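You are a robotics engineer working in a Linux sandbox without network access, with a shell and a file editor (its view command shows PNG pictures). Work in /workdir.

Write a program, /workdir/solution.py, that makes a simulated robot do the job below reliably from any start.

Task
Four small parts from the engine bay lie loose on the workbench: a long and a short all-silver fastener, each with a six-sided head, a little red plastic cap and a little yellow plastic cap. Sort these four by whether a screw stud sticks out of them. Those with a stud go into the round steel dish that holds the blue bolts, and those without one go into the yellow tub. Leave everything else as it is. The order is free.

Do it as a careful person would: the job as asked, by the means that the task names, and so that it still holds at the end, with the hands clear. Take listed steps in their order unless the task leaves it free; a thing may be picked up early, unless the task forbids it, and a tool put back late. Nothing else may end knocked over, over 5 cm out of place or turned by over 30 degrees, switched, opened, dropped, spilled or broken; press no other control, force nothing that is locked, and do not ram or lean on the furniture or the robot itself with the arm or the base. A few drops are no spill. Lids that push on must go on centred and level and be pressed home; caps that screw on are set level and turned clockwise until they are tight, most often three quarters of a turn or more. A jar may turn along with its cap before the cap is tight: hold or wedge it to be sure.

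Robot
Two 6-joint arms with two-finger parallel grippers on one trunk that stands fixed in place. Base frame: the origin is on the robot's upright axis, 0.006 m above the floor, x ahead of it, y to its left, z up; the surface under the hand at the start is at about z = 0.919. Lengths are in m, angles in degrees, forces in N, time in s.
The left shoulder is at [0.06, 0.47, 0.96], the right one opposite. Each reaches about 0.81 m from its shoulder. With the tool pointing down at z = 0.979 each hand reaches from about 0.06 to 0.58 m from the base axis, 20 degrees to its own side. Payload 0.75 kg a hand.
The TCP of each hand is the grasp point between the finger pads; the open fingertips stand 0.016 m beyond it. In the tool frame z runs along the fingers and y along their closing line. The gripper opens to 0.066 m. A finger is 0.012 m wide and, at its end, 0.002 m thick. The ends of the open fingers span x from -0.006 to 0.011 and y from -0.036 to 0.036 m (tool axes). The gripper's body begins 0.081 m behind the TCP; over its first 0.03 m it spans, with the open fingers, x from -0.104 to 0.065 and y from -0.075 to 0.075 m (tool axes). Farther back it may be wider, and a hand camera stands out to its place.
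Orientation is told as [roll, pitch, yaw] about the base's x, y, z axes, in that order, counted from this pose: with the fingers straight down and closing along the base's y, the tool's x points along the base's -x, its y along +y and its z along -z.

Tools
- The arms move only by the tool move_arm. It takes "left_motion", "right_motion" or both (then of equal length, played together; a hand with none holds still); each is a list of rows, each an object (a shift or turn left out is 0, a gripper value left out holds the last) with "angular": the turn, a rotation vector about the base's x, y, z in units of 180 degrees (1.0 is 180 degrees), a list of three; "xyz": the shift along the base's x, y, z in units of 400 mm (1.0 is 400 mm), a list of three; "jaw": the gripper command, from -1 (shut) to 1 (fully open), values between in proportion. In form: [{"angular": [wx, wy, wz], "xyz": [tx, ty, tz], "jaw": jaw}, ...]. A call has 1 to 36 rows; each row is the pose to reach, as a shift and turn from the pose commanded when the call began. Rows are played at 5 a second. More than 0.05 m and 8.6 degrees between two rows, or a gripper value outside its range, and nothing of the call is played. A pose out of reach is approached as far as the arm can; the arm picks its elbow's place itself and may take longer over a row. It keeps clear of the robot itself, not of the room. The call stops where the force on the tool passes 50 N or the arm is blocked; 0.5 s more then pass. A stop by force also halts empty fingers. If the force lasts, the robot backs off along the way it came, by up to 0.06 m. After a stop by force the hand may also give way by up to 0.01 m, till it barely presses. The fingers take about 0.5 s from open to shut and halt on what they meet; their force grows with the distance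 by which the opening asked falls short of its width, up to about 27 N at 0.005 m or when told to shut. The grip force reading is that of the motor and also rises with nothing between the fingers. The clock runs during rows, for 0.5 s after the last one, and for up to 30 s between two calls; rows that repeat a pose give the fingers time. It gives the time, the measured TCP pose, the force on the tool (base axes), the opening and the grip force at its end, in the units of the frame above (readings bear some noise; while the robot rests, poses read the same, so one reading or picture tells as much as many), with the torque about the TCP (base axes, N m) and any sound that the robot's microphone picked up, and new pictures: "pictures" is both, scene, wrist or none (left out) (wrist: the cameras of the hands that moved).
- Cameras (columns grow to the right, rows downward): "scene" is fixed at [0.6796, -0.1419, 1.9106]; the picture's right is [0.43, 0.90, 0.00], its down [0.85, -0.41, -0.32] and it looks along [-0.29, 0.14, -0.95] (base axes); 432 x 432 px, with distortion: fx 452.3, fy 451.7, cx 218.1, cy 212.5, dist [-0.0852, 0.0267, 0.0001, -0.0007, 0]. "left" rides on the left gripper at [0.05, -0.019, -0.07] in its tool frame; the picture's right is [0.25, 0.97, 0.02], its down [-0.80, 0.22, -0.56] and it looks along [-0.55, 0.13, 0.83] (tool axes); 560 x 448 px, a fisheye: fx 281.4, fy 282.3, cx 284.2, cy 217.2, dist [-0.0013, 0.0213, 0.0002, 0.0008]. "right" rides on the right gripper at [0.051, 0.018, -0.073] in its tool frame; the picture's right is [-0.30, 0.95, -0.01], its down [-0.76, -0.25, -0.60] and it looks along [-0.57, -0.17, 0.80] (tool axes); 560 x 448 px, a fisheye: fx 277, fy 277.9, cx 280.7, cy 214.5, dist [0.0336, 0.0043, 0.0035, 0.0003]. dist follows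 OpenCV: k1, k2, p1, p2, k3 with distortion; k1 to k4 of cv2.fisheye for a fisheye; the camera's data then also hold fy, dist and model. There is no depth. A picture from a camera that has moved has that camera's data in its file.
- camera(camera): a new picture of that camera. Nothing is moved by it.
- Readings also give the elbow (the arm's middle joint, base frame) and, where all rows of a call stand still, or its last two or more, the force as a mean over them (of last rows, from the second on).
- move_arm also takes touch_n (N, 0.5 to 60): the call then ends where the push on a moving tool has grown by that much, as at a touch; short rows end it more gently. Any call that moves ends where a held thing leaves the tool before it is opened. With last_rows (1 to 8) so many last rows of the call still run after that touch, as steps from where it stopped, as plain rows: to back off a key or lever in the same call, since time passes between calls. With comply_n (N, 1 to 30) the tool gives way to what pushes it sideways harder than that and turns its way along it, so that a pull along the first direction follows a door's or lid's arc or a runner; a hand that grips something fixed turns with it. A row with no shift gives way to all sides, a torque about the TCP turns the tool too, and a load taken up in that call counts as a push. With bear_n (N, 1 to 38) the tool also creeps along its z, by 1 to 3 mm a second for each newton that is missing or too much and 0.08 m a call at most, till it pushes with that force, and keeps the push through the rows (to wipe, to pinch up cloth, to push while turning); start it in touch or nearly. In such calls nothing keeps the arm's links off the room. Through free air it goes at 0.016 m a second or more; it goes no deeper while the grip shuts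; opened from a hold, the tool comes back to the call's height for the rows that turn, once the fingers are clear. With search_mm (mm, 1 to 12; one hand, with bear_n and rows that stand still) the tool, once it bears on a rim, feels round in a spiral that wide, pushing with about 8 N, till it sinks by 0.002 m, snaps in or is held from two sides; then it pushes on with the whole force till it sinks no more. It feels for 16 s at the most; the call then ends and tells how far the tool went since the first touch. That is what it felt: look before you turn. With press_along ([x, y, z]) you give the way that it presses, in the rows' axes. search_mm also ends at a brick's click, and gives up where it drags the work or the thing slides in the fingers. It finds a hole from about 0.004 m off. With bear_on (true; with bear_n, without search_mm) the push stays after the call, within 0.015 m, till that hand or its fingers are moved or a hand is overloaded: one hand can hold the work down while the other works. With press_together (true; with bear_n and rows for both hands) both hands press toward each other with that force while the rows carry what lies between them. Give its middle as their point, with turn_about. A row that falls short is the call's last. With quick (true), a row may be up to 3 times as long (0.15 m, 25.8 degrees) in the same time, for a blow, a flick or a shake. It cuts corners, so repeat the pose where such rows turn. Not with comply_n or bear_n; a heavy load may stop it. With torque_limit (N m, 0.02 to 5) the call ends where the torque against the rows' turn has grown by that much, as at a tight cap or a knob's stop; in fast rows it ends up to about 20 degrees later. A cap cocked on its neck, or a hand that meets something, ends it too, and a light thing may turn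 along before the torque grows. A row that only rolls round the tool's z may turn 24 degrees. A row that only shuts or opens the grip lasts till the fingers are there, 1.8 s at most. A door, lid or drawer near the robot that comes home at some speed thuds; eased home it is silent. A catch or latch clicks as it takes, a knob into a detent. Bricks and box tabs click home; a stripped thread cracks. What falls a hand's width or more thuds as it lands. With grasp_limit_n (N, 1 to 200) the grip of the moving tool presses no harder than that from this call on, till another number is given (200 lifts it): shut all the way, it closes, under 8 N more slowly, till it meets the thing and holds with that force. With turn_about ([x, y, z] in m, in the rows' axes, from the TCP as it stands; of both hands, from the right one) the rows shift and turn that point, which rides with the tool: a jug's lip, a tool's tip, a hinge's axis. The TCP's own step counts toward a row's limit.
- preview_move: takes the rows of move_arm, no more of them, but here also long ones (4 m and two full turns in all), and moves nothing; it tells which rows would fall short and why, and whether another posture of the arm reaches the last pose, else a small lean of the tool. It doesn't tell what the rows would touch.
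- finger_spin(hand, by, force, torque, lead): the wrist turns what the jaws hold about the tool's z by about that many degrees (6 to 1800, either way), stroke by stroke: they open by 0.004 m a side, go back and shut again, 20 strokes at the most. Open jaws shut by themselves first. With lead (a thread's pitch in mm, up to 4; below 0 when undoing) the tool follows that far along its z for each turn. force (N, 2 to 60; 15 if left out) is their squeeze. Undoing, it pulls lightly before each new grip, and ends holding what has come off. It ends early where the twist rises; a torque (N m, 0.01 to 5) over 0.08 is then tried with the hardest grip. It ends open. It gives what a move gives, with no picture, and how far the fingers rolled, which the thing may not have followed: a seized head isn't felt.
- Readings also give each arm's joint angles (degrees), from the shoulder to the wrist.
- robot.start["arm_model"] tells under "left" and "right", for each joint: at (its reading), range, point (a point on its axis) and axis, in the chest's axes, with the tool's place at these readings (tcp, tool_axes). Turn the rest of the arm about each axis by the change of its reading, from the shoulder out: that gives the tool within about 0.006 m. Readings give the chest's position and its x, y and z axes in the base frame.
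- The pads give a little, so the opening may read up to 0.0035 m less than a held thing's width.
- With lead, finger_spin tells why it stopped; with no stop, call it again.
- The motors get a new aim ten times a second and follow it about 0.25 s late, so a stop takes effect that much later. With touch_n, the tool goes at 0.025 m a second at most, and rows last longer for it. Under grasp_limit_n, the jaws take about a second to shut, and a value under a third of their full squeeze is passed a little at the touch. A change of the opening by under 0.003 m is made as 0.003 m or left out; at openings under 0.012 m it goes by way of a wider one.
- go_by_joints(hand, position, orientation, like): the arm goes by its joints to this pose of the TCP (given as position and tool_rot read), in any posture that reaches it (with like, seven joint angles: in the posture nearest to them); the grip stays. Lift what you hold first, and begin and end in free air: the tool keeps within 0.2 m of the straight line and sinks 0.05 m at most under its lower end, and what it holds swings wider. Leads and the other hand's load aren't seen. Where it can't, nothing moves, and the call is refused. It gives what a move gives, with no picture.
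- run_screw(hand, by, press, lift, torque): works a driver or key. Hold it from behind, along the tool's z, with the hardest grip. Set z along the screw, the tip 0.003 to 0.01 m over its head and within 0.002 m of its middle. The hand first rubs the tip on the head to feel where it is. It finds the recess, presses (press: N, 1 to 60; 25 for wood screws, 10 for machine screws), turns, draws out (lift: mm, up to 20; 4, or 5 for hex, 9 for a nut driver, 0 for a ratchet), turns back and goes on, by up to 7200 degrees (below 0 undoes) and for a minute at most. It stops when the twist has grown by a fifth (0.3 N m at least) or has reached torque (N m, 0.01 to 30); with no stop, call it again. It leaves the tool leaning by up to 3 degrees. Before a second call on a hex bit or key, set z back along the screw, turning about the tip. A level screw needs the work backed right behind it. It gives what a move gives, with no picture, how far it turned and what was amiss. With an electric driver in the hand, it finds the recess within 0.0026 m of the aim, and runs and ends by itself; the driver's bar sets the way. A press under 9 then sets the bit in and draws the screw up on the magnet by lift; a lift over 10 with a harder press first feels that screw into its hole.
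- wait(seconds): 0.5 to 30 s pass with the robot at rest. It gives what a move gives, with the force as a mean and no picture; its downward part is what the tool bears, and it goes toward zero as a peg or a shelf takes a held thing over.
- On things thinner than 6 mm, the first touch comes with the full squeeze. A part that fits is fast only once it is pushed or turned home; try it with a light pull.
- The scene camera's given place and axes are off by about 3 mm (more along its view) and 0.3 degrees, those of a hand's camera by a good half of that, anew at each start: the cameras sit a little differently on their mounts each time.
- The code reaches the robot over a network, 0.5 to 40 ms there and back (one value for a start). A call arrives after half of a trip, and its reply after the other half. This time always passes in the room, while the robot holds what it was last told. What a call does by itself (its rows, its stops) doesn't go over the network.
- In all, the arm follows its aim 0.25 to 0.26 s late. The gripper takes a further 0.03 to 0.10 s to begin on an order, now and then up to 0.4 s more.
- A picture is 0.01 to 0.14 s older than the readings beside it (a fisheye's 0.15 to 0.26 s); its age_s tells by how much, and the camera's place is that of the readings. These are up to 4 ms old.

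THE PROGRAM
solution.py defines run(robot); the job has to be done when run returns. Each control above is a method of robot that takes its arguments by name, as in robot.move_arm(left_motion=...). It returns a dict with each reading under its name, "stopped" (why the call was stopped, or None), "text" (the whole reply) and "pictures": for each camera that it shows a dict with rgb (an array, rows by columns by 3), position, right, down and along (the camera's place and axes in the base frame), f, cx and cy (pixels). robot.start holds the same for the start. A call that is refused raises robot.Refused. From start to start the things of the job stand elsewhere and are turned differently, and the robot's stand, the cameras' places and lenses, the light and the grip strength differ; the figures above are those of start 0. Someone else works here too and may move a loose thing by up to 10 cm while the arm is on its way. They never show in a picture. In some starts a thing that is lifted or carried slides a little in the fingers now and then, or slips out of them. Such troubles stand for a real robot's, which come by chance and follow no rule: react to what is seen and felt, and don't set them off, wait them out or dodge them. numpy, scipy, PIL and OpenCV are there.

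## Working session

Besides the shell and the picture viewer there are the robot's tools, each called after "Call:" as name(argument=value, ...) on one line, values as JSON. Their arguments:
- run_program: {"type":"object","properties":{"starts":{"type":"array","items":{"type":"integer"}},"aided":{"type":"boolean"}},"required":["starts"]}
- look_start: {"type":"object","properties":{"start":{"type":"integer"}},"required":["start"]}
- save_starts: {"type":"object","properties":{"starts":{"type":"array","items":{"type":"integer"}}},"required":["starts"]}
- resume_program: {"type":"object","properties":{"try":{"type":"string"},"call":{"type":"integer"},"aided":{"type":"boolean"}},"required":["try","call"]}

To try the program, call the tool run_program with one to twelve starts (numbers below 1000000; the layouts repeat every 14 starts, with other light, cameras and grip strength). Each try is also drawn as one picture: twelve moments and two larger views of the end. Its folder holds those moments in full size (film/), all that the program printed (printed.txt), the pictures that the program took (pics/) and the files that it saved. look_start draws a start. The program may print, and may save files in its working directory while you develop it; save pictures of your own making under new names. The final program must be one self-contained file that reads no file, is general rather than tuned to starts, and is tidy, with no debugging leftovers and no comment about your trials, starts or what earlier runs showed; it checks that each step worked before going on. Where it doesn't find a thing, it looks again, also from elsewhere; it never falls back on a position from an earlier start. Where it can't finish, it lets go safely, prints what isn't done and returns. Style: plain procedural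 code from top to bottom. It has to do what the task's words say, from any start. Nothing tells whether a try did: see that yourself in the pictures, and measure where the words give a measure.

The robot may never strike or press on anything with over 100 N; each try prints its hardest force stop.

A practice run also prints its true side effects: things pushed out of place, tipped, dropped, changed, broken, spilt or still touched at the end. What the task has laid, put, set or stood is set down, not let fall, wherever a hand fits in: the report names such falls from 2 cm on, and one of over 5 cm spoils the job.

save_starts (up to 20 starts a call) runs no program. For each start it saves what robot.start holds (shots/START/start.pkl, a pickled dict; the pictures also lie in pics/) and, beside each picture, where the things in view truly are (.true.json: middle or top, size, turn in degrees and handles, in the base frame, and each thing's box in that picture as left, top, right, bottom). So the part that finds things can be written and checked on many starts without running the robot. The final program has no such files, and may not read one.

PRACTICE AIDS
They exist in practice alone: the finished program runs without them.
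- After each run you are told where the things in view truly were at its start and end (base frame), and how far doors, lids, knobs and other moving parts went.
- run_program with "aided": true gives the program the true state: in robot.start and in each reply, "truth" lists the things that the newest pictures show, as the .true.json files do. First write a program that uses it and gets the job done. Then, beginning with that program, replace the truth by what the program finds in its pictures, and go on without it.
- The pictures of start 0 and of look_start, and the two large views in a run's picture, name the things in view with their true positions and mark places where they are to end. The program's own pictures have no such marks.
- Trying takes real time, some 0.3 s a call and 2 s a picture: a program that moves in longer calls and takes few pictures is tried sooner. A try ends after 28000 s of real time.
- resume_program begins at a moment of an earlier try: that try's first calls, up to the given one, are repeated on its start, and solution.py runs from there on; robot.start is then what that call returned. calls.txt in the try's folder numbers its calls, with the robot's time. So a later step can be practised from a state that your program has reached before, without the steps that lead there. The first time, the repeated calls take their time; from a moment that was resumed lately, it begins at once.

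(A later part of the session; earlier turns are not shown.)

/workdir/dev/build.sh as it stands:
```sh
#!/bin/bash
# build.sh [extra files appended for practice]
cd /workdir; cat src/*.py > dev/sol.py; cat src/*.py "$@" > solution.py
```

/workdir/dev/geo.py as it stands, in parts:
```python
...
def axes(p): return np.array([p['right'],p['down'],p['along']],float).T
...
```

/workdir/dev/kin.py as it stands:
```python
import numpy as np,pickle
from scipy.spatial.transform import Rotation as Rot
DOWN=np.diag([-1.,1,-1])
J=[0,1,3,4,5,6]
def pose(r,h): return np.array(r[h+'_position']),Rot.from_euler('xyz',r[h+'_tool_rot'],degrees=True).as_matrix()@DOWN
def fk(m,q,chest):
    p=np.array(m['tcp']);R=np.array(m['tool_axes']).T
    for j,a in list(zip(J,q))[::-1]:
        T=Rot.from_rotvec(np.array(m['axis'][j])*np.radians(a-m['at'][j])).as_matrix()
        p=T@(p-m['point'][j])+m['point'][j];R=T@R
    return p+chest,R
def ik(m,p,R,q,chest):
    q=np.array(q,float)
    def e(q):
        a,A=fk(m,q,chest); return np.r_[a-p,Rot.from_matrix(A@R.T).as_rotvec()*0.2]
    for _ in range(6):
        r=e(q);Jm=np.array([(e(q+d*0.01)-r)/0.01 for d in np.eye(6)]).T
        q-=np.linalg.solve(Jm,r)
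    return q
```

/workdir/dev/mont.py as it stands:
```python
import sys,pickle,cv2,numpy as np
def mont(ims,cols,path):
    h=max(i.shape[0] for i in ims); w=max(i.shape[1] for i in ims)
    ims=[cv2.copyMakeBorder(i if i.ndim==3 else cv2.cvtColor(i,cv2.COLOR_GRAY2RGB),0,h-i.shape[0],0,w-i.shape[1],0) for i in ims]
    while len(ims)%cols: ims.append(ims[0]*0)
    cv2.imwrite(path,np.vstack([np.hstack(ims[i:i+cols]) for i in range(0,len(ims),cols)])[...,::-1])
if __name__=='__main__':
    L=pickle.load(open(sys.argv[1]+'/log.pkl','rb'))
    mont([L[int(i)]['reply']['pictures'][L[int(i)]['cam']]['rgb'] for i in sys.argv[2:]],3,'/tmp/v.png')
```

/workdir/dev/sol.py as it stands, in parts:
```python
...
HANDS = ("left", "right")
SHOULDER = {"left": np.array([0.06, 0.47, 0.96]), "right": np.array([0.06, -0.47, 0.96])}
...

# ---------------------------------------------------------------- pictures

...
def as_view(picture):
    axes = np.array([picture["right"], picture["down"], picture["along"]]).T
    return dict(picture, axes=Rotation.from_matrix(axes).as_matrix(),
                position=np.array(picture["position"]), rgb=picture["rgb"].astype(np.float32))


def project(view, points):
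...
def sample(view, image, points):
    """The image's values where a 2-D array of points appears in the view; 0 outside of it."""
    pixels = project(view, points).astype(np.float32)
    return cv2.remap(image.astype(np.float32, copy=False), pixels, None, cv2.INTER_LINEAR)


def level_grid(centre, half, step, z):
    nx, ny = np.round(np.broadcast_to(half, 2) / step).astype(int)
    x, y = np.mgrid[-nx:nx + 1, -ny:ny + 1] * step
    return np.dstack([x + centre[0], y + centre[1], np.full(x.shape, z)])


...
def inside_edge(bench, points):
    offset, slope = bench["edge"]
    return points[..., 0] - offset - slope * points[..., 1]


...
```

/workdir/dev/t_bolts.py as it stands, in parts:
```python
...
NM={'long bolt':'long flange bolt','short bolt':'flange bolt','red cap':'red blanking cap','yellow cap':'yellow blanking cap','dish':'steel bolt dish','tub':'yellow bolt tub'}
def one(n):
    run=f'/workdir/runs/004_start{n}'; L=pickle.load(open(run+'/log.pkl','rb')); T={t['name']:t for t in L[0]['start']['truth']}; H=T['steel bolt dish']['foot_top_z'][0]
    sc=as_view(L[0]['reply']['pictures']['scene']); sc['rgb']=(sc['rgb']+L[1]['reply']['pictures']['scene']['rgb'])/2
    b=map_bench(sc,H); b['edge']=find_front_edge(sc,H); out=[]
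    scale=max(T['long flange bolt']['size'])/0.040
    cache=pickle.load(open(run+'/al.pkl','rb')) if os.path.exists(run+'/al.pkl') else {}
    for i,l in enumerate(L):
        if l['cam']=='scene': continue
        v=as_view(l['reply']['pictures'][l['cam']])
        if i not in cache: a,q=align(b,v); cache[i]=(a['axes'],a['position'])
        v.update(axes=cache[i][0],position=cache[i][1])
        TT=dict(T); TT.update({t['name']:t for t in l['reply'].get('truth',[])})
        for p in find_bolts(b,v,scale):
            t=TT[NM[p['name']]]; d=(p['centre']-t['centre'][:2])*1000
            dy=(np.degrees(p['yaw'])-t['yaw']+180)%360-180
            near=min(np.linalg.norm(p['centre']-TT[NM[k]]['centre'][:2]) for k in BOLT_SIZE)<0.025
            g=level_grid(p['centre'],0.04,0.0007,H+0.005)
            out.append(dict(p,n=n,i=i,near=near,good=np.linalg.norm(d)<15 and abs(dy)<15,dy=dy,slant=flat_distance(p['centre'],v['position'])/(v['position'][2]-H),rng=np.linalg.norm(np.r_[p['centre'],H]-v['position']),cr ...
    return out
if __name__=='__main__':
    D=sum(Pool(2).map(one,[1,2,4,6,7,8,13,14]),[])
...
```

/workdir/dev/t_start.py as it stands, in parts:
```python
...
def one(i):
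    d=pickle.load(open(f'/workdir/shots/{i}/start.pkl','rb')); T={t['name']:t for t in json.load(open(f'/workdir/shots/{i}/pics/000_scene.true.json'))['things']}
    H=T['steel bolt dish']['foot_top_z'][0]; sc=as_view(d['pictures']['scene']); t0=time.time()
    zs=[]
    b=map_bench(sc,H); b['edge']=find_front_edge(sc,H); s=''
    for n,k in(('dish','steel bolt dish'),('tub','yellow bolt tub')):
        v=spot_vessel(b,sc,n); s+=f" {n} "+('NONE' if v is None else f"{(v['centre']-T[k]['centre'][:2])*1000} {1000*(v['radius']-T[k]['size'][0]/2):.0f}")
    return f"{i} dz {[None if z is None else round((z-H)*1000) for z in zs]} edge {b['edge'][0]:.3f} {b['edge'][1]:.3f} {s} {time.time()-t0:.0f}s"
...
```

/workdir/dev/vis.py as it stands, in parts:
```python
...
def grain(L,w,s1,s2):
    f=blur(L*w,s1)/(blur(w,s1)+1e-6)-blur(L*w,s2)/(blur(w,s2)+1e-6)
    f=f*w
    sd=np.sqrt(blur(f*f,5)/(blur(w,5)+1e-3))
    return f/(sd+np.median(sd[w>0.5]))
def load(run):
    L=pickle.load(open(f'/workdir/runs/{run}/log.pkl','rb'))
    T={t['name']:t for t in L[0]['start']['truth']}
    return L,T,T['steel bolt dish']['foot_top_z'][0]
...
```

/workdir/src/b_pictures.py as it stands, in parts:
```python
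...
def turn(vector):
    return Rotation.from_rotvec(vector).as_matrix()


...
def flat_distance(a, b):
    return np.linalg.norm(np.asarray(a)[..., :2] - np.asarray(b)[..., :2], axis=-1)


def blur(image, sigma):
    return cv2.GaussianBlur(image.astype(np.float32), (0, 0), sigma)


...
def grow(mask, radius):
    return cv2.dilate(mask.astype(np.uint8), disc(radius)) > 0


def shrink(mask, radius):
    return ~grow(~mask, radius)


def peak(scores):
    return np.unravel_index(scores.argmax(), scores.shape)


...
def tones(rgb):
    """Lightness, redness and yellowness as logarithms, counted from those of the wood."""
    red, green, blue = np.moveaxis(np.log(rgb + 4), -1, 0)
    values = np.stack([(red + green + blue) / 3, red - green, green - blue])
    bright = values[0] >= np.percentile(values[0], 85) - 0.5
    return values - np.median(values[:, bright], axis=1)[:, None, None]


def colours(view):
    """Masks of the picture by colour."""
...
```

View /tmp/v.png

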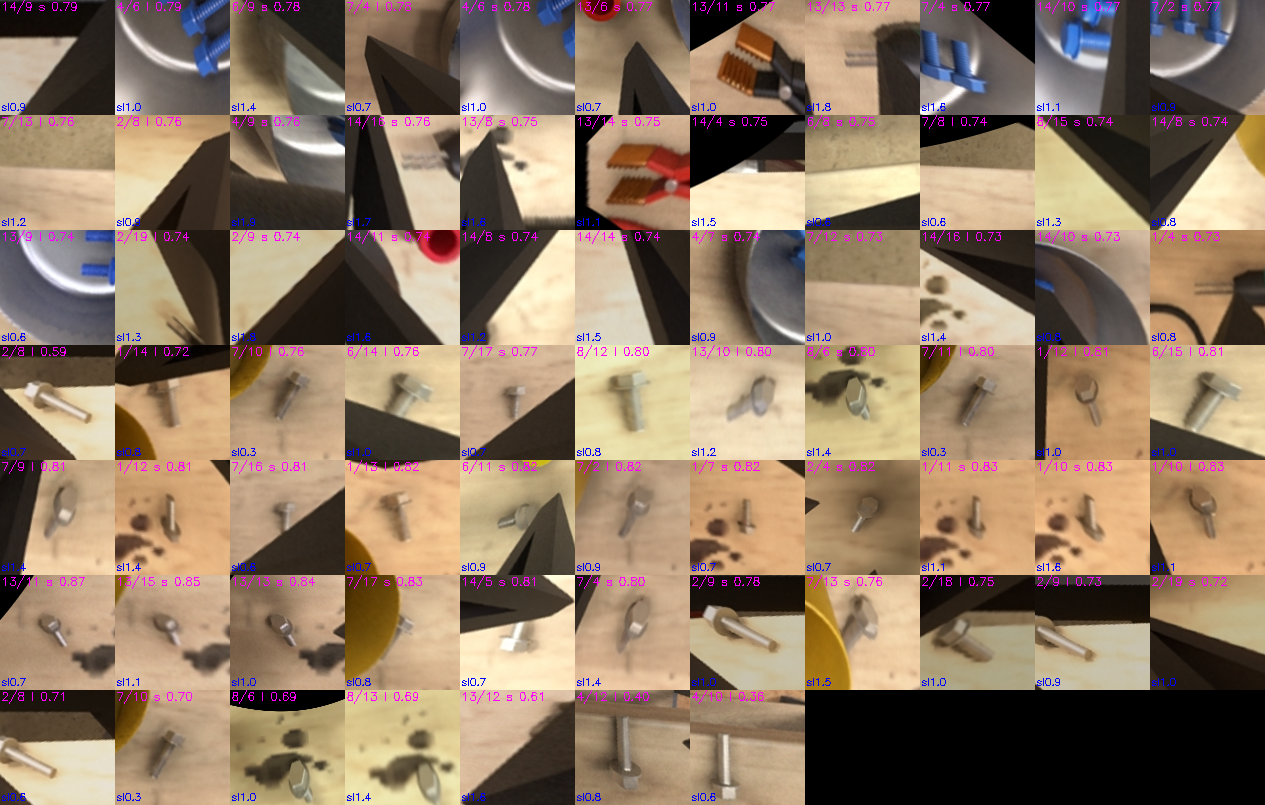

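```bash
cd /workdir && python3 - <<'E'
import json,numpy as np,collections
S=collections.defaultdict(list)
for i in range(14):
    T={}
    for c in('scene','left','right'):
        for t in json.load(open(f'shots/{i}/pics/000_{c}.true.json'))['things']: T[t['name']]=t
    H=T['steel bolt dish']['foot_top_z'][0]
    P=[np.array(T[k]['centre'][:2]) for k in T if 'flange' in k or 'blanking' in k]
    V=[np.array(T[k]['centre'][:2]) for k in ('steel bolt dish','yellow bolt tub')]
    for k,t in T.items():
        if 'centre' not in t or 'size' not in t or 'foot_top_z' not in t: continue
        a=np.radians(t.get('yaw',0)); R=np.array([[np.cos(a),np.sin(a)],[-np.sin(a),np.cos(a)]])
        d=lambda p:np.linalg.norm(np.maximum(abs(R@(p-t['centre'][:2]))-np.array(t['size'][:2])/2,0))
        S[k].append((t['centre'][0],t['centre'][1],t['foot_top_z'][1]-H,min(map(d,P)),min(map(d,V)),t['size'][0],t['size'][1]))
for k,v in S.items():
    v=np.array(v); print(f"{k[:28]:28s} n{len(v):2d} x {v[:,0].min():.2f}..{v[:,0].max():.2f} y {v[:,1].min():.2f}..{v[:,1].max():.2f} top {v[:,2].max():.3f} dpart {v[:,3].min():.3f} dves {v[:,4].min():.3f} size {v[:,5].mean():.2f}x{v[:,6].mean():.2f}")
E
```

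```text
long flange bolt             n14 x 0.28..0.53 y -0.32..0.11 top 0.020 dpart 0.000 dves 0.069 size 0.04x0.02
steel bolt dish              n14 x 0.33..0.55 y -0.33..0.31 top 0.038 dpart 0.030 dves 0.000 size 0.14x0.14
flange bolt                  n14 x 0.34..0.70 y -0.34..0.04 top 0.015 dpart 0.000 dves 0.077 size 0.02x0.01
red blanking cap             n14 x 0.28..0.51 y -0.29..0.03 top 0.018 dpart 0.000 dves 0.079 size 0.03x0.03
yellow bolt tub              n14 x 0.31..0.61 y -0.49..0.27 top 0.062 dpart 0.018 dves 0.000 size 0.09x0.09
yellow blanking cap          n14 x 0.35..0.61 y -0.32..0.13 top 0.015 dpart 0.000 dves 0.140 size 0.02x0.02
blue wing bolt               n13 x 0.34..0.56 y -0.32..0.31 top 0.025 dpart 0.099 dves 0.003 size 0.03x0.02
brake fluid test pen         n10 x 0.46..0.64 y -0.08..0.07 top 0.022 dpart 0.033 dves 0.124 size 0.15x0.02
relay tester                 n 4 x 0.56..0.67 y 0.13..0.23 top 0.038 dpart 0.148 dves 0.140 size 0.08x0.13
red charger clamp            n 4 x 0.53..0.65 y -0.43..-0.29 top 0.018 dpart 0.198 dves 0.093 size 0.10x0.04
brass hose union             n 2 x 0.63..0.65 y -0.06..0.00 top 0.023 dpart 0.093 dves 0.179 size 0.06x0.02
black charger clamp          n 3 x 0.54..0.67 y -0.25..-0.07 top 0.018 dpart 0.074 dves 0.108 size 0.10x0.04
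new blue fifteen amp fuse    n 3 x 0.58..0.68 y 0.33..0.40 top 0.026 dpart 0.342 dves 0.206 size 0.02x0.01
fifteen amp spare fuse holde n 2 x 0.58..0.65 y 0.33..0.34 top 0.013 dpart 0.323 dves 0.182 size 0.05x0.05
new air filter               n 4 x 0.64..0.69 y 0.46..0.54 top 0.065 dpart 0.413 dves 0.257 size 0.23x0.18
```

```bash
cd /workdir && python3 - <<'E'
import sys,pickle,cv2,json,numpy as np
sys.path.insert(0,'dev')
from mont import mont
from sol import *
ims=[]
for i in range(14):
    d=pickle.load(open(f'shots/{i}/start.pkl','rb')); T={t['name']:t for t in json.load(open(f'/workdir/shots/{i}/pics/000_scene.true.json'))['things']}
    D=T['steel bolt dish']; H=D['foot_top_z'][0]; sc=as_view(d['pictures']['scene'])
    st=0.0034; g=level_grid((0.58,0),(0.42,0.8),st,H)
    im=sample(sc,sc['rgb'],g).astype(np.uint8)
    px=lambda p:(int((p[1]-g[0,0,1])/st),int((p[0]-g[0,0,0])/st))
    for h in HANDS: cv2.circle(im,px(SHOULDER[h]),int(0.73/st),(0,255,255),1)
    for k in T:
        if 'flange' in k or 'blanking' in k: cv2.circle(im,px(T[k]['centre']),8,(255,0,255),1)
    cv2.putText(im,str(i),(5,20),0,0.7,(255,0,255),2); ims.append(im)
mont(ims,3,'/tmp/v.png')
E
```

```text
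(no output)
```

View /tmp/v.png

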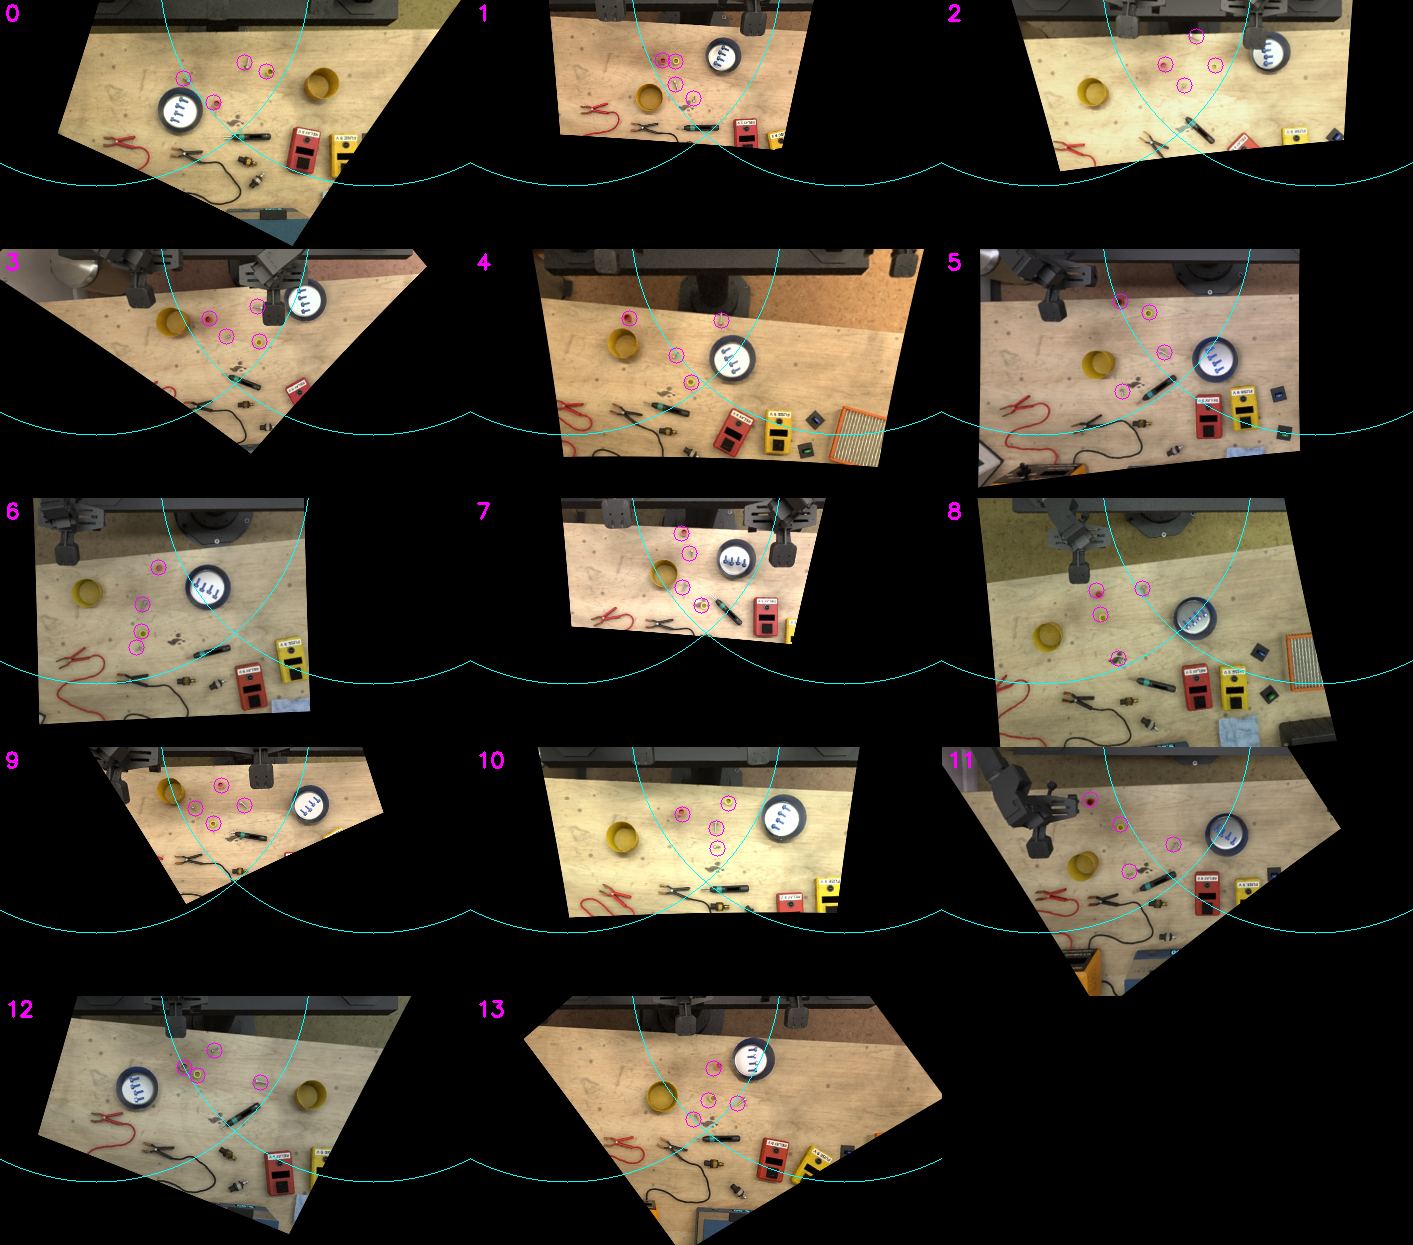

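```bash
cd /workdir && cat > /tmp/fm.py <<'E'
import sys,pickle,cv2,json,numpy as np
sys.path.insert(0,'dev')
from mont import mont
from sol import *
from kin import pose
def finger_sections(gap):
    depth=np.array([0,0.003,*np.arange(0.007,0.095,0.005)])[:,None]
    back=-0.0005-0.19*np.minimum(depth,0.06); front=np.minimum(0.0095+0.36*depth+0.6*np.maximum(depth-0.045,0),0.04)
    thick=np.minimum(0.002+0.37*depth,0.024)
    x=back+(front-back)*[0,0.5,1,1,0.5,0]; y=gap/2+thick*[0,0,0,1,1,1]; z=0.016-depth+0*x
    return np.array([np.dstack([x,s*y,z]) for s in(1,-1)])
ims=[]
for n,idx in((2,(3,12)),(6,(3,13)),(13,(6,15))):
    L=pickle.load(open(f'runs/004_start{n}/log.pkl','rb'))
    for i in idx:
        l=L[i]; v=as_view(l['reply']['pictures'][l['cam']]); p,R=pose(l['last'],l['cam'])
        im=(255*(v['rgb']/255)**0.6).astype(np.uint8).copy()
        px=project(v,finger_sections(l['last'][l['cam']+'_finger_gap'])@R.T+p)
        for f in px:
            for s in f: cv2.polylines(im,[np.round(s).astype(np.int32)],True,(0,255,0),1)
        ims.append(im)
mont(ims,3,'/tmp/v.png')
E
python3 /tmp/fm.py
```

```text
(no output)
```

View /tmp/v.png

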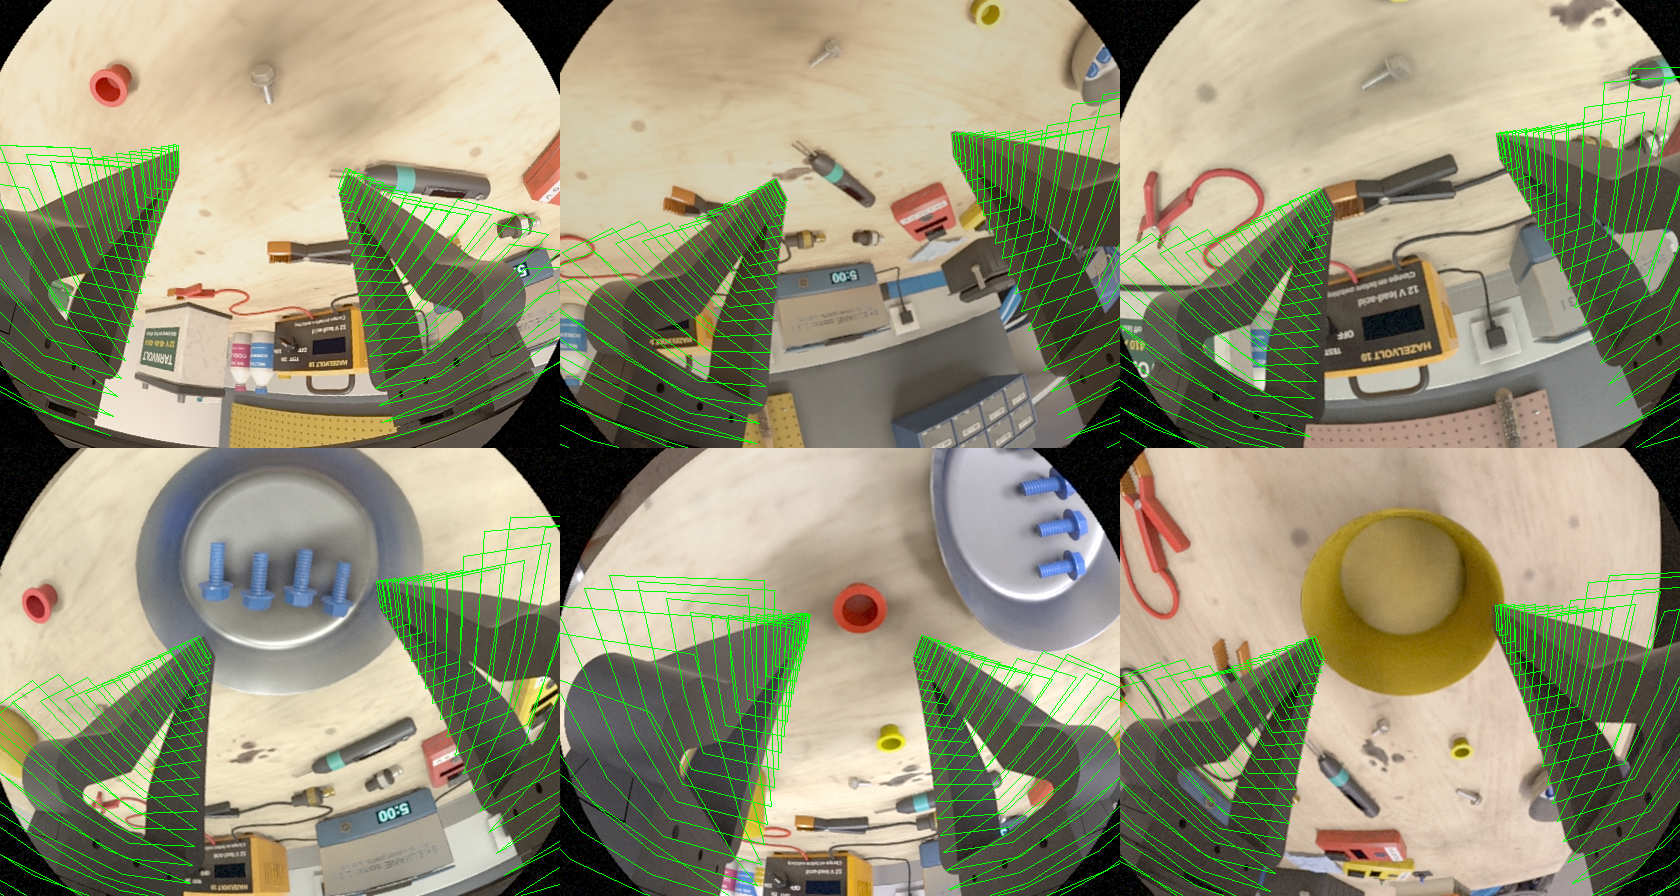

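```bash
cd /workdir && cat > src/a_head.py <<'E'
"""Put the two silver bolts into the steel dish and the two plastic caps into the yellow tub.

The scene camera gives a map of the bench's wood grain. Every hand picture is matched to that
map, which tells where the hand truly is; parts and vessels are measured in the same frame.
A part that no single arm can bring to its vessel is set down where the other arm reaches it.
Lengths are in metres and angles in radians.
"""
import itertools

import cv2
import numpy as np
from scipy import ndimage, optimize
from scipy.spatial.transform import Rotation

HANDS = ("left", "right")
OTHER = {"left": "right", "right": "left"}
SHOULDER = {"left": np.array([0.06, 0.47, 0.96]), "right": np.array([0.06, -0.47, 0.96])}
FINGERS_DOWN = np.diag([-1.0, 1.0, -1.0])
UP = np.array([0.0, 0.0, 1.0])
LEVEL = 1 - UP
ARM_LENGTH = 0.606  # shoulder to wrist, stretched
HAND_LENGTH = 0.2  # wrist to TCP
FULL_GAP = 0.066
TIP = np.array([0.0045, 0.0, 0.016])  # middle between the fingertips, tool axes
SLACK = 0.023  # by how much a rising hand hangs lower than a sinking one
POSE_SPREAD = np.array([0.05, 0.05, 0.05, 0.012, 0.012, 0.012])  # of a hand's turn and place

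GOAL = {"red cap": "tub", "yellow cap": "tub", "long bolt": "dish", "short bolt": "dish"}
BOLT_SIZE = {"long bolt": (0.040, 0.0096), "short bolt": (0.025, 0.0072)}  # length, flange radius
CAP_RADIUS = {"red cap": 0.0138, "yellow cap": 0.0127}  # each part's scale is measured anew
CAP_HEIGHT = 1.2  # in radii
VESSEL = {"dish": {"radii": (0.052, 0.088), "height": 0.035, "floor": 0.004, "foot": 0.76},
          "tub": {"radii": (0.036, 0.058), "height": 0.057, "floor": 0.002, "foot": 0.84}}

MAP_STEP = 0.002
FINE_STEP = 0.0007


E
cat > src/d_shapes.py <<'E'

# ---------------------------------------------------------------- shapes

def circle(count):
    angle = np.linspace(0, 2 * np.pi, count, endpoint=False)
    return np.stack([np.cos(angle), np.sin(angle), 0 * angle], -1)


def finger_sections(gap):
    """Outlines of both fingers at steps from their ends upward, in tool axes."""
    depth = np.arange(0, 0.095, 0.004)[:, None]
    back, front = -0.0005 - 0.19 * depth, np.minimum(0.0095 + 0.38 * depth, 0.04)
    x = back + (front - back) * [0, 0.5, 1, 1, 0.5, 0]
    y = gap / 2 + np.minimum(0.002 + 0.37 * depth, 0.024) * [0, 0, 0, 1, 1, 1]
    return np.array([np.dstack([x, side * y, TIP[2] - depth + 0 * x]) for side in (1, -1)])


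def hand_points(gap):
    """Points of the fingers and of the undersides of camera, rail and mount, in tool axes."""
    pieces = (finger_sections(gap), level_grid((0.05, 0), (0.015, 0.035), 0.0075, -0.06),
              level_grid((0, 0), (0.05, 0.075), 0.0125, -0.081),
              level_grid((-0.08, 0), (0.025, 0.035), 0.0125, -0.081))
    return np.vstack([piece.reshape(-1, 3) for piece in pieces])


def bolt_body(bolt, slim=1.0):
    """End rings of the shank, flange and head, about the spot of the bench under the flange.

    The yaw points from the head to the tip. With slim under 1 only the upper sides are kept.
    """
    length, radius = np.array(BOLT_SIZE[bolt["name"]]) * bolt["scale"]
    shank = length - radius
    slope = -np.pi / 2 if bolt["standing"] else np.arctan(0.56 * radius / shank)
    along, side, top = (turn(bolt["yaw"] * UP) @ turn([0, slope, 0])).T
    ring = slim * circle(16) @ [side, top, along] + (1 - slim) * UP
    pieces = (((0, shank), 0.43), ((-0.13 * radius, 0), 1.0), ((-radius, 0), 0.77))
    return np.array([[radius * UP + end * along + width * radius * ring for end in ends]
                     for ends, width in pieces])


def part_points(bench, part):
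    """Points on the outline of a part, and the point at which to grip it."""
    foot = np.r_[part["centre"], bench["z"]]
    if part["name"] in BOLT_SIZE:
        body = bolt_body(part)
        return foot + body.reshape(-1, 3), foot + body[1:].reshape(-1, 3).mean(0)
    radius = CAP_RADIUS[part["name"]] * part["scale"]
    body = np.vstack([0.85 * circle(24), circle(24) + CAP_HEIGHT * UP])
    return foot + radius * body, foot + radius * 0.9 * CAP_HEIGHT * UP


def vessel_points(bench, vessel):
    rim = vessel["radius"] * circle(40)
    body = np.vstack([vessel["foot"] * rim, rim + vessel["height"] * UP])
    return body + np.r_[vessel["centre"], bench["z"]]


def hull_mask(shape, groups):
    """A mask with the convex hull of each group of pixels (column, row) filled."""
    mask = np.zeros(shape[:2], np.uint8)
    for pixels in groups:
        hull = cv2.convexHull(np.round(pixels.reshape(-1, 2) * 16).astype(np.int32))
        cv2.fillConvexPoly(mask, hull, 1, shift=4)
    return mask > 0


def finger_mask(view, position, axes, gap):
    pixels = project(view, finger_sections(gap) @ axes.T + position)
    slices = [finger[i:i + 2] for finger in pixels for i in range(len(finger))]
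    dark = tones(blur(view["rgb"], 1.0))[0] < -0.3
    return grow(hull_mask(view["rgb"].shape, slices), 10) & grow(dark, 2)

E
git init -q . 2>/dev/null; rm -f src/d_things.py; cat > src/e_things.py <<'E'

# ---------------------------------------------------------------- vessels and parts in pictures

def ring_mean(image, inner, outer):
    """For each map cell the image's mean over a ring around it."""
    radius = np.linalg.norm(level_grid((0, 0), outer + MAP_STEP, MAP_STEP, 0), axis=2)
    ring = np.clip(np.minimum(radius - inner, outer - radius) / MAP_STEP + 0.5, 0, 1)
    return cv2.filter2D(image.astype(np.float32), -1, ring / ring.sum())


def spot_vessel(bench, view, name):
    """The vessel as one picture shows it: a yellow disc, or a steel one with blue in it."""
    shape = VESSEL[name]
    grid = level_grid((0.5, 0), (0.36, 0.76), MAP_STEP, bench["z"] + shape["height"])
    masks = colours(view)
    body = sample(view, masks["yellow" if name == "tub" else "steel"], grid)
    blue = sample(view, masks["blue"], grid)
    around = body * (inside_edge(bench, grid) > 0.005)
    found, best = None, 0.55
    for radius in np.arange(*shape["radii"], MAP_STEP):
        score = ring_mean(body, radius - 0.007, radius) - ring_mean(around, radius, radius + 0.007)
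        score *= inside_edge(bench, grid) > 0.3 * radius
        if name == "tub":
            score *= ring_mean(body, 0, radius) > 0.6
        else:
            score *= abs(ring_mean(blue, 0, 0.65 * radius) - 0.33) < 0.32
        if score.max() > best:
            best = score.max()
            found = dict(shape, name=name, centre=grid[peak(score)][:2], radius=radius)
    return found


def rim_contrast(bench, view, rim, width):
    """How clearly the picture changes across a circle (x, y, radius, height)."""
    x, y, radius, height = rim
    points = np.multiply.outer([radius - width, radius + width], circle(120))
    inner, outer = np.log(sample(view, view["rgb"], points + [x, y, bench["z"] + height]) + 10)
    step = np.linalg.norm(outer - inner, axis=1)
    return np.mean(step / (step + 0.5))


def measure_vessel(bench, scene, view, vessel):
    """The vessel with the rim that fits both the scene picture and a hand's picture, or None."""
    def misfit(rim, width):
        return -(rim_contrast(bench, scene, rim, width + 0.0008)
                 + rim_contrast(bench, view, rim, width))

    rims = [np.r_[vessel["centre"], vessel["radius"], vessel["height"] * factor]
            for factor in np.arange(0.65, 1.4, 0.04)]
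    rim = min(rims, key=lambda candidate: misfit(candidate, 0.003))
    for width in (0.003, 0.0007):
        simplex = np.vstack([rim, rim + np.eye(4) * 0.0015])
        rim = optimize.minimize(misfit, rim, args=(width,), method="Nelder-Mead",
                                options={"initial_simplex": simplex}).x
    return dict(vessel, centre=rim[:2], radius=rim[2], height=rim[3])


def blobs(mask, least_area, most_area):
    """Masks of the connected patches of a fine grid with an area between the limits."""
    _, labels, stats, _ = cv2.connectedComponentsWithStats(mask.astype(np.uint8))
    areas = stats[1:, cv2.CC_STAT_AREA] * FINE_STEP ** 2
    return (labels == i + 1 for i in np.flatnonzero((areas > least_area) & (areas < most_area)))


def open_view(bench, view, vessels):
    """Where a hand's picture is neither blocked by the fingers or a vessel nor off the lens."""
    rows, columns = np.indices(view["rgb"].shape[:2])
    lit = np.hypot(columns - view["cx"], rows - view["cy"]) < 1.02 * view["f"]
    outlines = [project(view, vessel_points(bench, vessel)) for vessel in vessels
                if flat_distance(vessel["centre"], view["position"]) < 0.4]
    return lit & ~view["fingers"] & ~grow(hull_mask(lit.shape, outlines), 3)


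def find_caps(bench, view, clear):
    """Compact red and yellow things of a cap's size that a hand's picture shows whole."""
    eye = view["position"]
    grid = level_grid(eye, 0.24, FINE_STEP, bench["z"] + 0.011)
    hidden = grow(sample(view, clear, grid) < 0.5, 2)
    masks = colours(view)
    caps = []
    for name, usual in CAP_RADIUS.items():
        coloured = sample(view, masks[name.split()[0]] & clear, grid) > 0.5
        for blob in blobs(ndimage.binary_fill_holes(coloured), 0.00017, 0.0013):
            points = grid[blob]
            centre = points.mean(0)
            slant = flat_distance(centre, eye) / (eye - centre)[2]
            narrow, long = 2 * np.sqrt(np.linalg.eigvalsh(np.cov(points[:, :2].T)))
            filled = len(points) * FINE_STEP ** 2 / (np.pi * narrow * long)
            whole = (blob & hidden).sum() < 0.03 * len(points)
            if whole and filled > 0.9 and 0.5 < narrow / usual < 1.3 and long < 1.7 * narrow:
                caps.append({"name": name, "centre": centre[:2], "yaw": 0.0,
                             "scale": max(narrow - 0.0008, long - 0.004 - 0.004 * slant) / usual,
                             "score": filled - 0.05 * slant})
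    return caps


def bolt_outline(body, sight):
    """The body as it appears, seen along the line of sight, on a fine grid 5 mm over the bench."""
    cells = (body[..., :2] - (body[..., 2:] - 0.005) * sight[:2] / sight[2]) / FINE_STEP + 55
    return blur(hull_mask((111, 111), cells[..., ::-1]), 1.0)


def best_of(parts):
    return max(parts, key=lambda part: part["score"], default=None)


def fit_bolt(grey, detail, centre, sight):
    """The bolt, with its size and pose, that covers a patch's greyness and fine detail best."""
    def placed(bolt):
        score = 0
        for cue, slim, share in ((grey, 0.75, 0.6), (detail, 1.0, 0.4)):
            outline = bolt_outline(bolt_body(bolt, slim), sight)
            overlap = cv2.matchTemplate(cue, outline, cv2.TM_CCORR)
            score = score + share * overlap / (np.linalg.norm(cue) * np.linalg.norm(outline) + 10)
        shift = (np.array(peak(score)) - len(score) // 2) * FINE_STEP
        return dict(bolt, centre=centre[:2] + shift, score=score.max())

    poses = [(0.0, True)] + [(yaw, False) for yaw in np.radians(np.arange(0, 360, 12))]
    bolt = best_of(placed({"name": name, "scale": 0.9, "yaw": yaw, "standing": standing})
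                   for name in BOLT_SIZE for yaw, standing in poses)
    bolt = best_of(placed(dict(bolt, scale=scale)) for scale in (0.78, 0.84, 0.9, 0.96, 1.02))
    return best_of(placed(dict(bolt, yaw=bolt["yaw"] + step)) for step in np.linspace(-0.1, 0.1, 5))


def find_bolts(bench, view, clear):
    """Bolts in a hand's picture: bare steel is greyer than the wood and has sharper edges."""
    eye = view["position"]
    grid = level_grid(eye, 0.25, FINE_STEP, bench["z"] + 0.005)
    rgb = sample(view, view["rgb"], grid)
    masks = colours(view)
    coloured = sample(view, masks["red"] | masks["yellow"] | masks["blue"], grid) > 0.5
    hidden = sample(view, clear, grid) < 0.5
    plain = ~grow(hidden | coloured, 2)
    ground = plain & (inside_edge(bench, grid) > 0)
    if ground.sum() < 5000:
        return []
    tint = tones(blur(rgb, 0.8))[1:].sum(0)
    tint = np.where(ground, tint - np.median(tint[ground]), 0)
    usual = cv2.medianBlur(np.clip(tint * 255 + 128, 0, 255).astype(np.uint8), 51) / 255 - 0.5
    grey = np.clip((usual - tint - 0.01) / 0.1, 0, 1) * ground
    light = tones(rgb)[0]
    detail = abs(blur(light, 0.6) - blur(light, 1.3))
    detail = blur(np.clip(detail / (np.median(detail[ground]) + 0.001) / 4 - 0.4, 0, 1), 1) * plain
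    steel = grow(shrink(grow((grey > 0.45) & (blur(detail, 3) > 0.1), 2), 4), 2)
    hidden = grow(hidden | shrink(coloured, 1), 4)
    bolts = []
    for blob in blobs(steel, 0.00004, 0.0009):
        i, j = np.round(np.argwhere(blob).mean(0)).astype(int)
        if (blob & hidden).any() or min(i, j) < 75 or max(i, j) >= len(grid) - 75:
            continue
        window = np.s_[i - 75:i + 76, j - 75:j + 76]
        near = grow(blob[window], 10)
        cues = [(cue[window] * near).astype(np.float32) for cue in (grey, detail)]
        bolts.append(fit_bolt(*cues, grid[i, j], grid[i, j] - eye))
    return bolts

E
python3 - <<'E'
p='/workdir/dev/t_bolts.py'; s=open(p).read()
s=s.replace("from mont import mont","from mont import mont\nfrom kin import pose")
s=s.replace("        TT=dict(T)","        v['fingers']=finger_mask(as_view(l['reply']['pictures'][l['cam']]),*pose(l['last'],l['cam']),l['last'][l['cam']+'_finger_gap'])\n        TT=dict(T)")
s=s.replace("find_bolts(b,v,scale)","find_bolts(b,v,open_view(b,v,V))")
s=s.replace("    cache=","    V=[spot_vessel(b,sc,k) for k in VESSEL]; off=V[0]['centre']-T[NM['dish']]['centre'][:2]\n    cache=")
s=s.replace("d=(p['centre']-t['centre'][:2])*1000","ln,rd=np.array(BOLT_SIZE[p['name']])*scale; a=np.radians(t['yaw']); d=(p['centre']-off-t['centre'][:2]+(ln/2-rd)*np.array([np.cos(a),np.sin(a)]))*1000; p['d']=d; p['ds']=p['scale']-scale; p['f']=[p['standing']]")
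s=s.replace("np.linalg.norm(d)<15","np.linalg.norm(d)<7").replace("    return out\n","    pickle.dump(cache,open(run+'/al.pkl','wb'))\n    return out\n").replace("<0.025\n","<0.035\n")
s=s.replace("    pad=","    g=[d for d in D if d['good']]; print('yaw sd',np.std([d['dy'] for d in g]),'scale',np.mean([d['ds'] for d in g]),np.std([d['ds'] for d in g]))\n    pad=")
open(p,'w').write(s)
E
dev/build.sh; time OMP_NUM_THREADS=1 python3 dev/t_bolts.py
```

```text
127 79 98
yaw sd 2.360800220617687 scale 0.011392405063291115 0.04215655503228835
real	0m31.981s
user	0m58.167s
sys	0m2.505s
```

View /tmp/v.png

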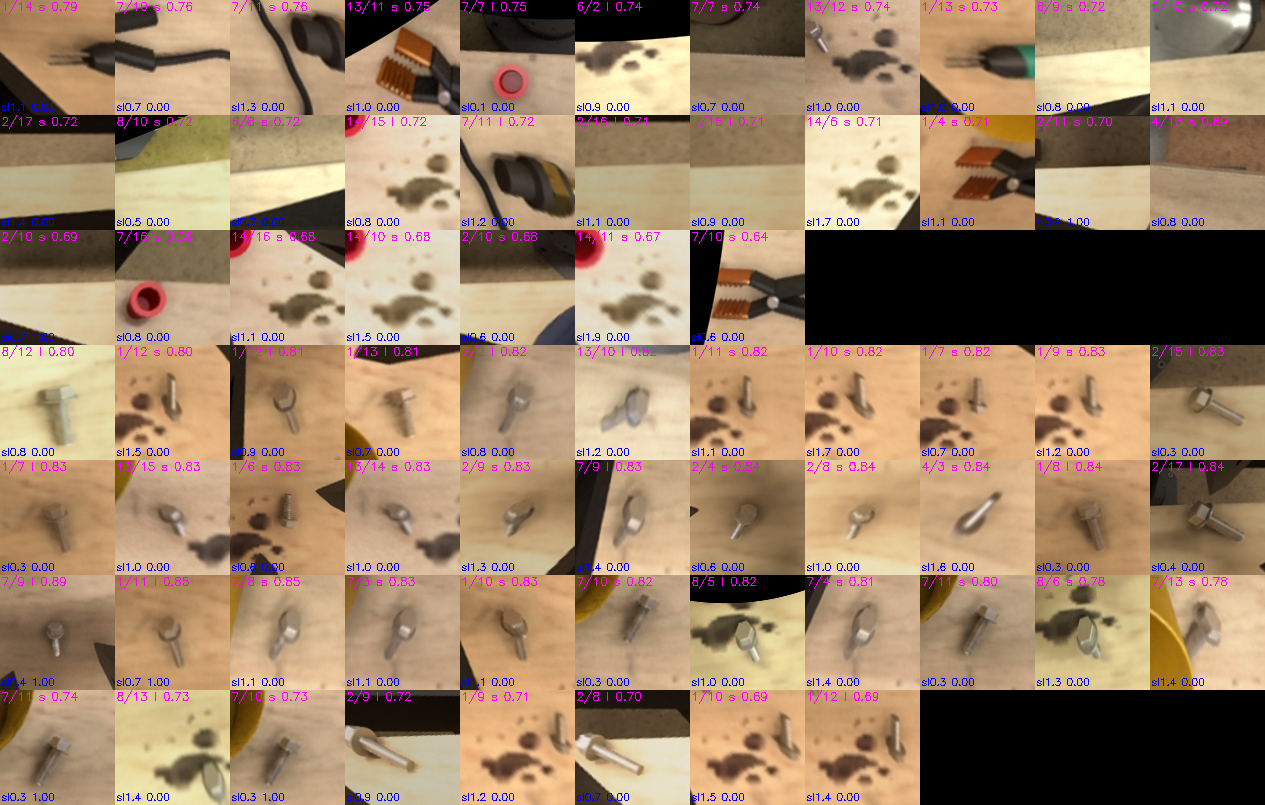

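```bash
cd /workdir && rm -rf .git && python3 - <<'E'
import re
def sub(p,a,b):
    s=open(p).read(); assert a in s,(p,a); open(p,'w').write(s.replace(a,b))
p='src/a_head.py'; s=open(p).read()
i=s.index('GOAL = '); j=s.index('CAP_HEIGHT')
s=s[:i]+'''GOAL = {"cap": "tub", "bolt": "dish"}  # there are two parts of each kind
BOLT_LENGTHS = (0.020, 0.025, 0.032, 0.042)  # the short and the long one, each small and large
FLANGE_RADII = (0.0058, 0.0072, 0.0077, 0.0101)
'''+s[j:]
open(p,'w').write(s)
p='src/d_shapes.py'
sub(p,'''def bolt_body(bolt, slim=1.0):''','''def bolt_body(length, yaw, slim=1.0):''')
sub(p,'''    length, radius = np.array(BOLT_SIZE[bolt["name"]]) * bolt["scale"]
    shank = length - radius
    slope = -np.pi / 2 if bolt["standing"] else np.arctan(0.56 * radius / shank)
    along, side, top = (turn(bolt["yaw"] * UP) @ turn([0, slope, 0])).T
''','''    radius = np.interp(length, BOLT_LENGTHS, FLANGE_RADII)
    shank = length - radius
    along, side, top = (turn(yaw * UP) @ turn([0, np.arctan(0.56 * radius / shank), 0])).T
''')
sub(p,'''    if part["name"] in BOLT_SIZE:
        body = bolt_body(part)''','''    if part["kind"] == "bolt":
        body = bolt_body(part["length"], part["yaw"])''')
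sub(p,'''    radius = CAP_RADIUS[part["name"]] * part["scale"]
''','''    radius = part["radius"]
''')
p='src/e_things.py'
sub(p,'''    for name, usual in CAP_RADIUS.items():
        coloured = sample(view, masks[name.split()[0]] & clear, grid) > 0.5''','''    for colour in ("red", "yellow"):
        coloured = sample(view, masks[colour] & clear, grid) > 0.5''')
sub(p,'''0.5 < narrow / usual < 1.3 and''','''0.007 < narrow < 0.018 and''')
sub(p,'''{"name": name, "centre": centre[:2], "yaw": 0.0,
                             "scale": max(narrow - 0.0008, long - 0.004 - 0.004 * slant) / usual,''','''{"kind": "cap", "centre": centre[:2], "yaw": 0.0,
                             "radius": max(narrow - 0.0008, long - 0.002 - 0.004 * slant),''')
s=open(p).read(); i=s.index('    def placed(bolt):'); j=s.index('def find_bolts')
s=s[:i]+'''    def placed(length, yaw):
        score = 0
        for cue, slim, share in ((grey, 0.75, 0.6), (detail, 1.0, 0.4)):
            outline = bolt_outline(bolt_body(length, yaw, slim), sight)
            overlap = cv2.matchTemplate(cue, outline, cv2.TM_CCORR)
            score = score + share * overlap / (np.linalg.norm(cue) * np.linalg.norm(outline) + 10)
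        shift = (np.array(peak(score)) - len(score) // 2) * FINE_STEP
        return {"kind": "bolt", "centre": centre[:2] + shift, "yaw": yaw, "length": length,
                "score": score.max()}

    bolt = best_of(placed(length, yaw) for length in (0.023, 0.036)
                   for yaw in np.radians(np.arange(0, 360, 12)))
    bolt = best_of(placed(length, bolt["yaw"]) for length in np.arange(0.02, 0.043, 0.002))
    return best_of(placed(bolt["length"], bolt["yaw"] + step) for step in np.linspace(-0.1, 0.1, 5))


def above_usual(image, ground, span):
    """The image less its local median over the ground; span is the range that its values take."""
    image = image - np.median(image[ground])
    levels = np.clip(image * ground / span * 255 + 128, 0, 255).astype(np.uint8)
    return image - (cv2.medianBlur(levels, 61) / 255 - 0.5) * span


'''+s[j:]
i=s.index('    tint = tones(blur(rgb, 0.8))[1:].sum(0)'); j=s.index('    steel = grow(')
s=s[:i]+'''    light = tones(rgb)[0]
    plain &= ~grow(shrink(above_usual(light, ground, 3.0) < -0.55, 3), 5)
    tint = above_usual(tones(blur(rgb, 0.8))[1:].sum(0), ground, 1.0)
    grey = np.clip((-tint - 0.01) / 0.1, 0, 1) * (ground & plain)
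    detail = abs(blur(light, 0.6) - blur(light, 1.3))
    detail = blur(np.clip(detail / (np.median(detail[ground]) + 0.001) / 4 - 0.4, 0, 1), 1) * plain
'''+s[j:]
s=s.replace("near = grow(blob[window], 10)","near = grow(blob[window], 18)")
open(p,'w').write(s)
p='dev/t_bolts.py'; s=open(p).read()
s=s.replace("            t=TT[NM[p['name']]];","            p['name']=min(BOLT_SIZE,key=lambda k:np.linalg.norm(p['centre']-TT[NM[k]]['centre'][:2])); t=TT[NM[p['name']]];")
s=s.replace("p['ds']=p['scale']-scale; p['f']=[p['standing']]","p['ds']=(p['length']-ln)*1000; p['f']=[p['length']*1000]").replace("def one(n):","BOLT_SIZE = {'long bolt': (0.040, 0.0096), 'short bolt': (0.025, 0.0072)}\ndef one(n):")
s=s.replace("        for p in find_bolts(b,v,open_view(b,v,V)):","        P=find_bolts(b,v,open_view(b,v,V))\n        if 'flange' in l['tag'] and not any(p['score']>0.78 and np.linalg.norm(p['centre']-TT[l['tag']]['centre'][:2])<0.03 for p in P): print('MISS',n,i,l['tag'])\n        for p in P:")
open(p,'w').write(s)
E
dev/build.sh; time OMP_NUM_THREADS=1 python3 dev/t_bolts.py
```

```text
MISS 8 4 flange bolt
MISS 8 6 flange bolt
MISS 8 9 long flange bolt
MISS 4 4 long flange bolt
149 91 100
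yaw sd 2.7043052977237556 scale 0.29945054945053934 2.844099294505236
real	0m24.984s
user	0m44.304s
sys	0m2.114s
```

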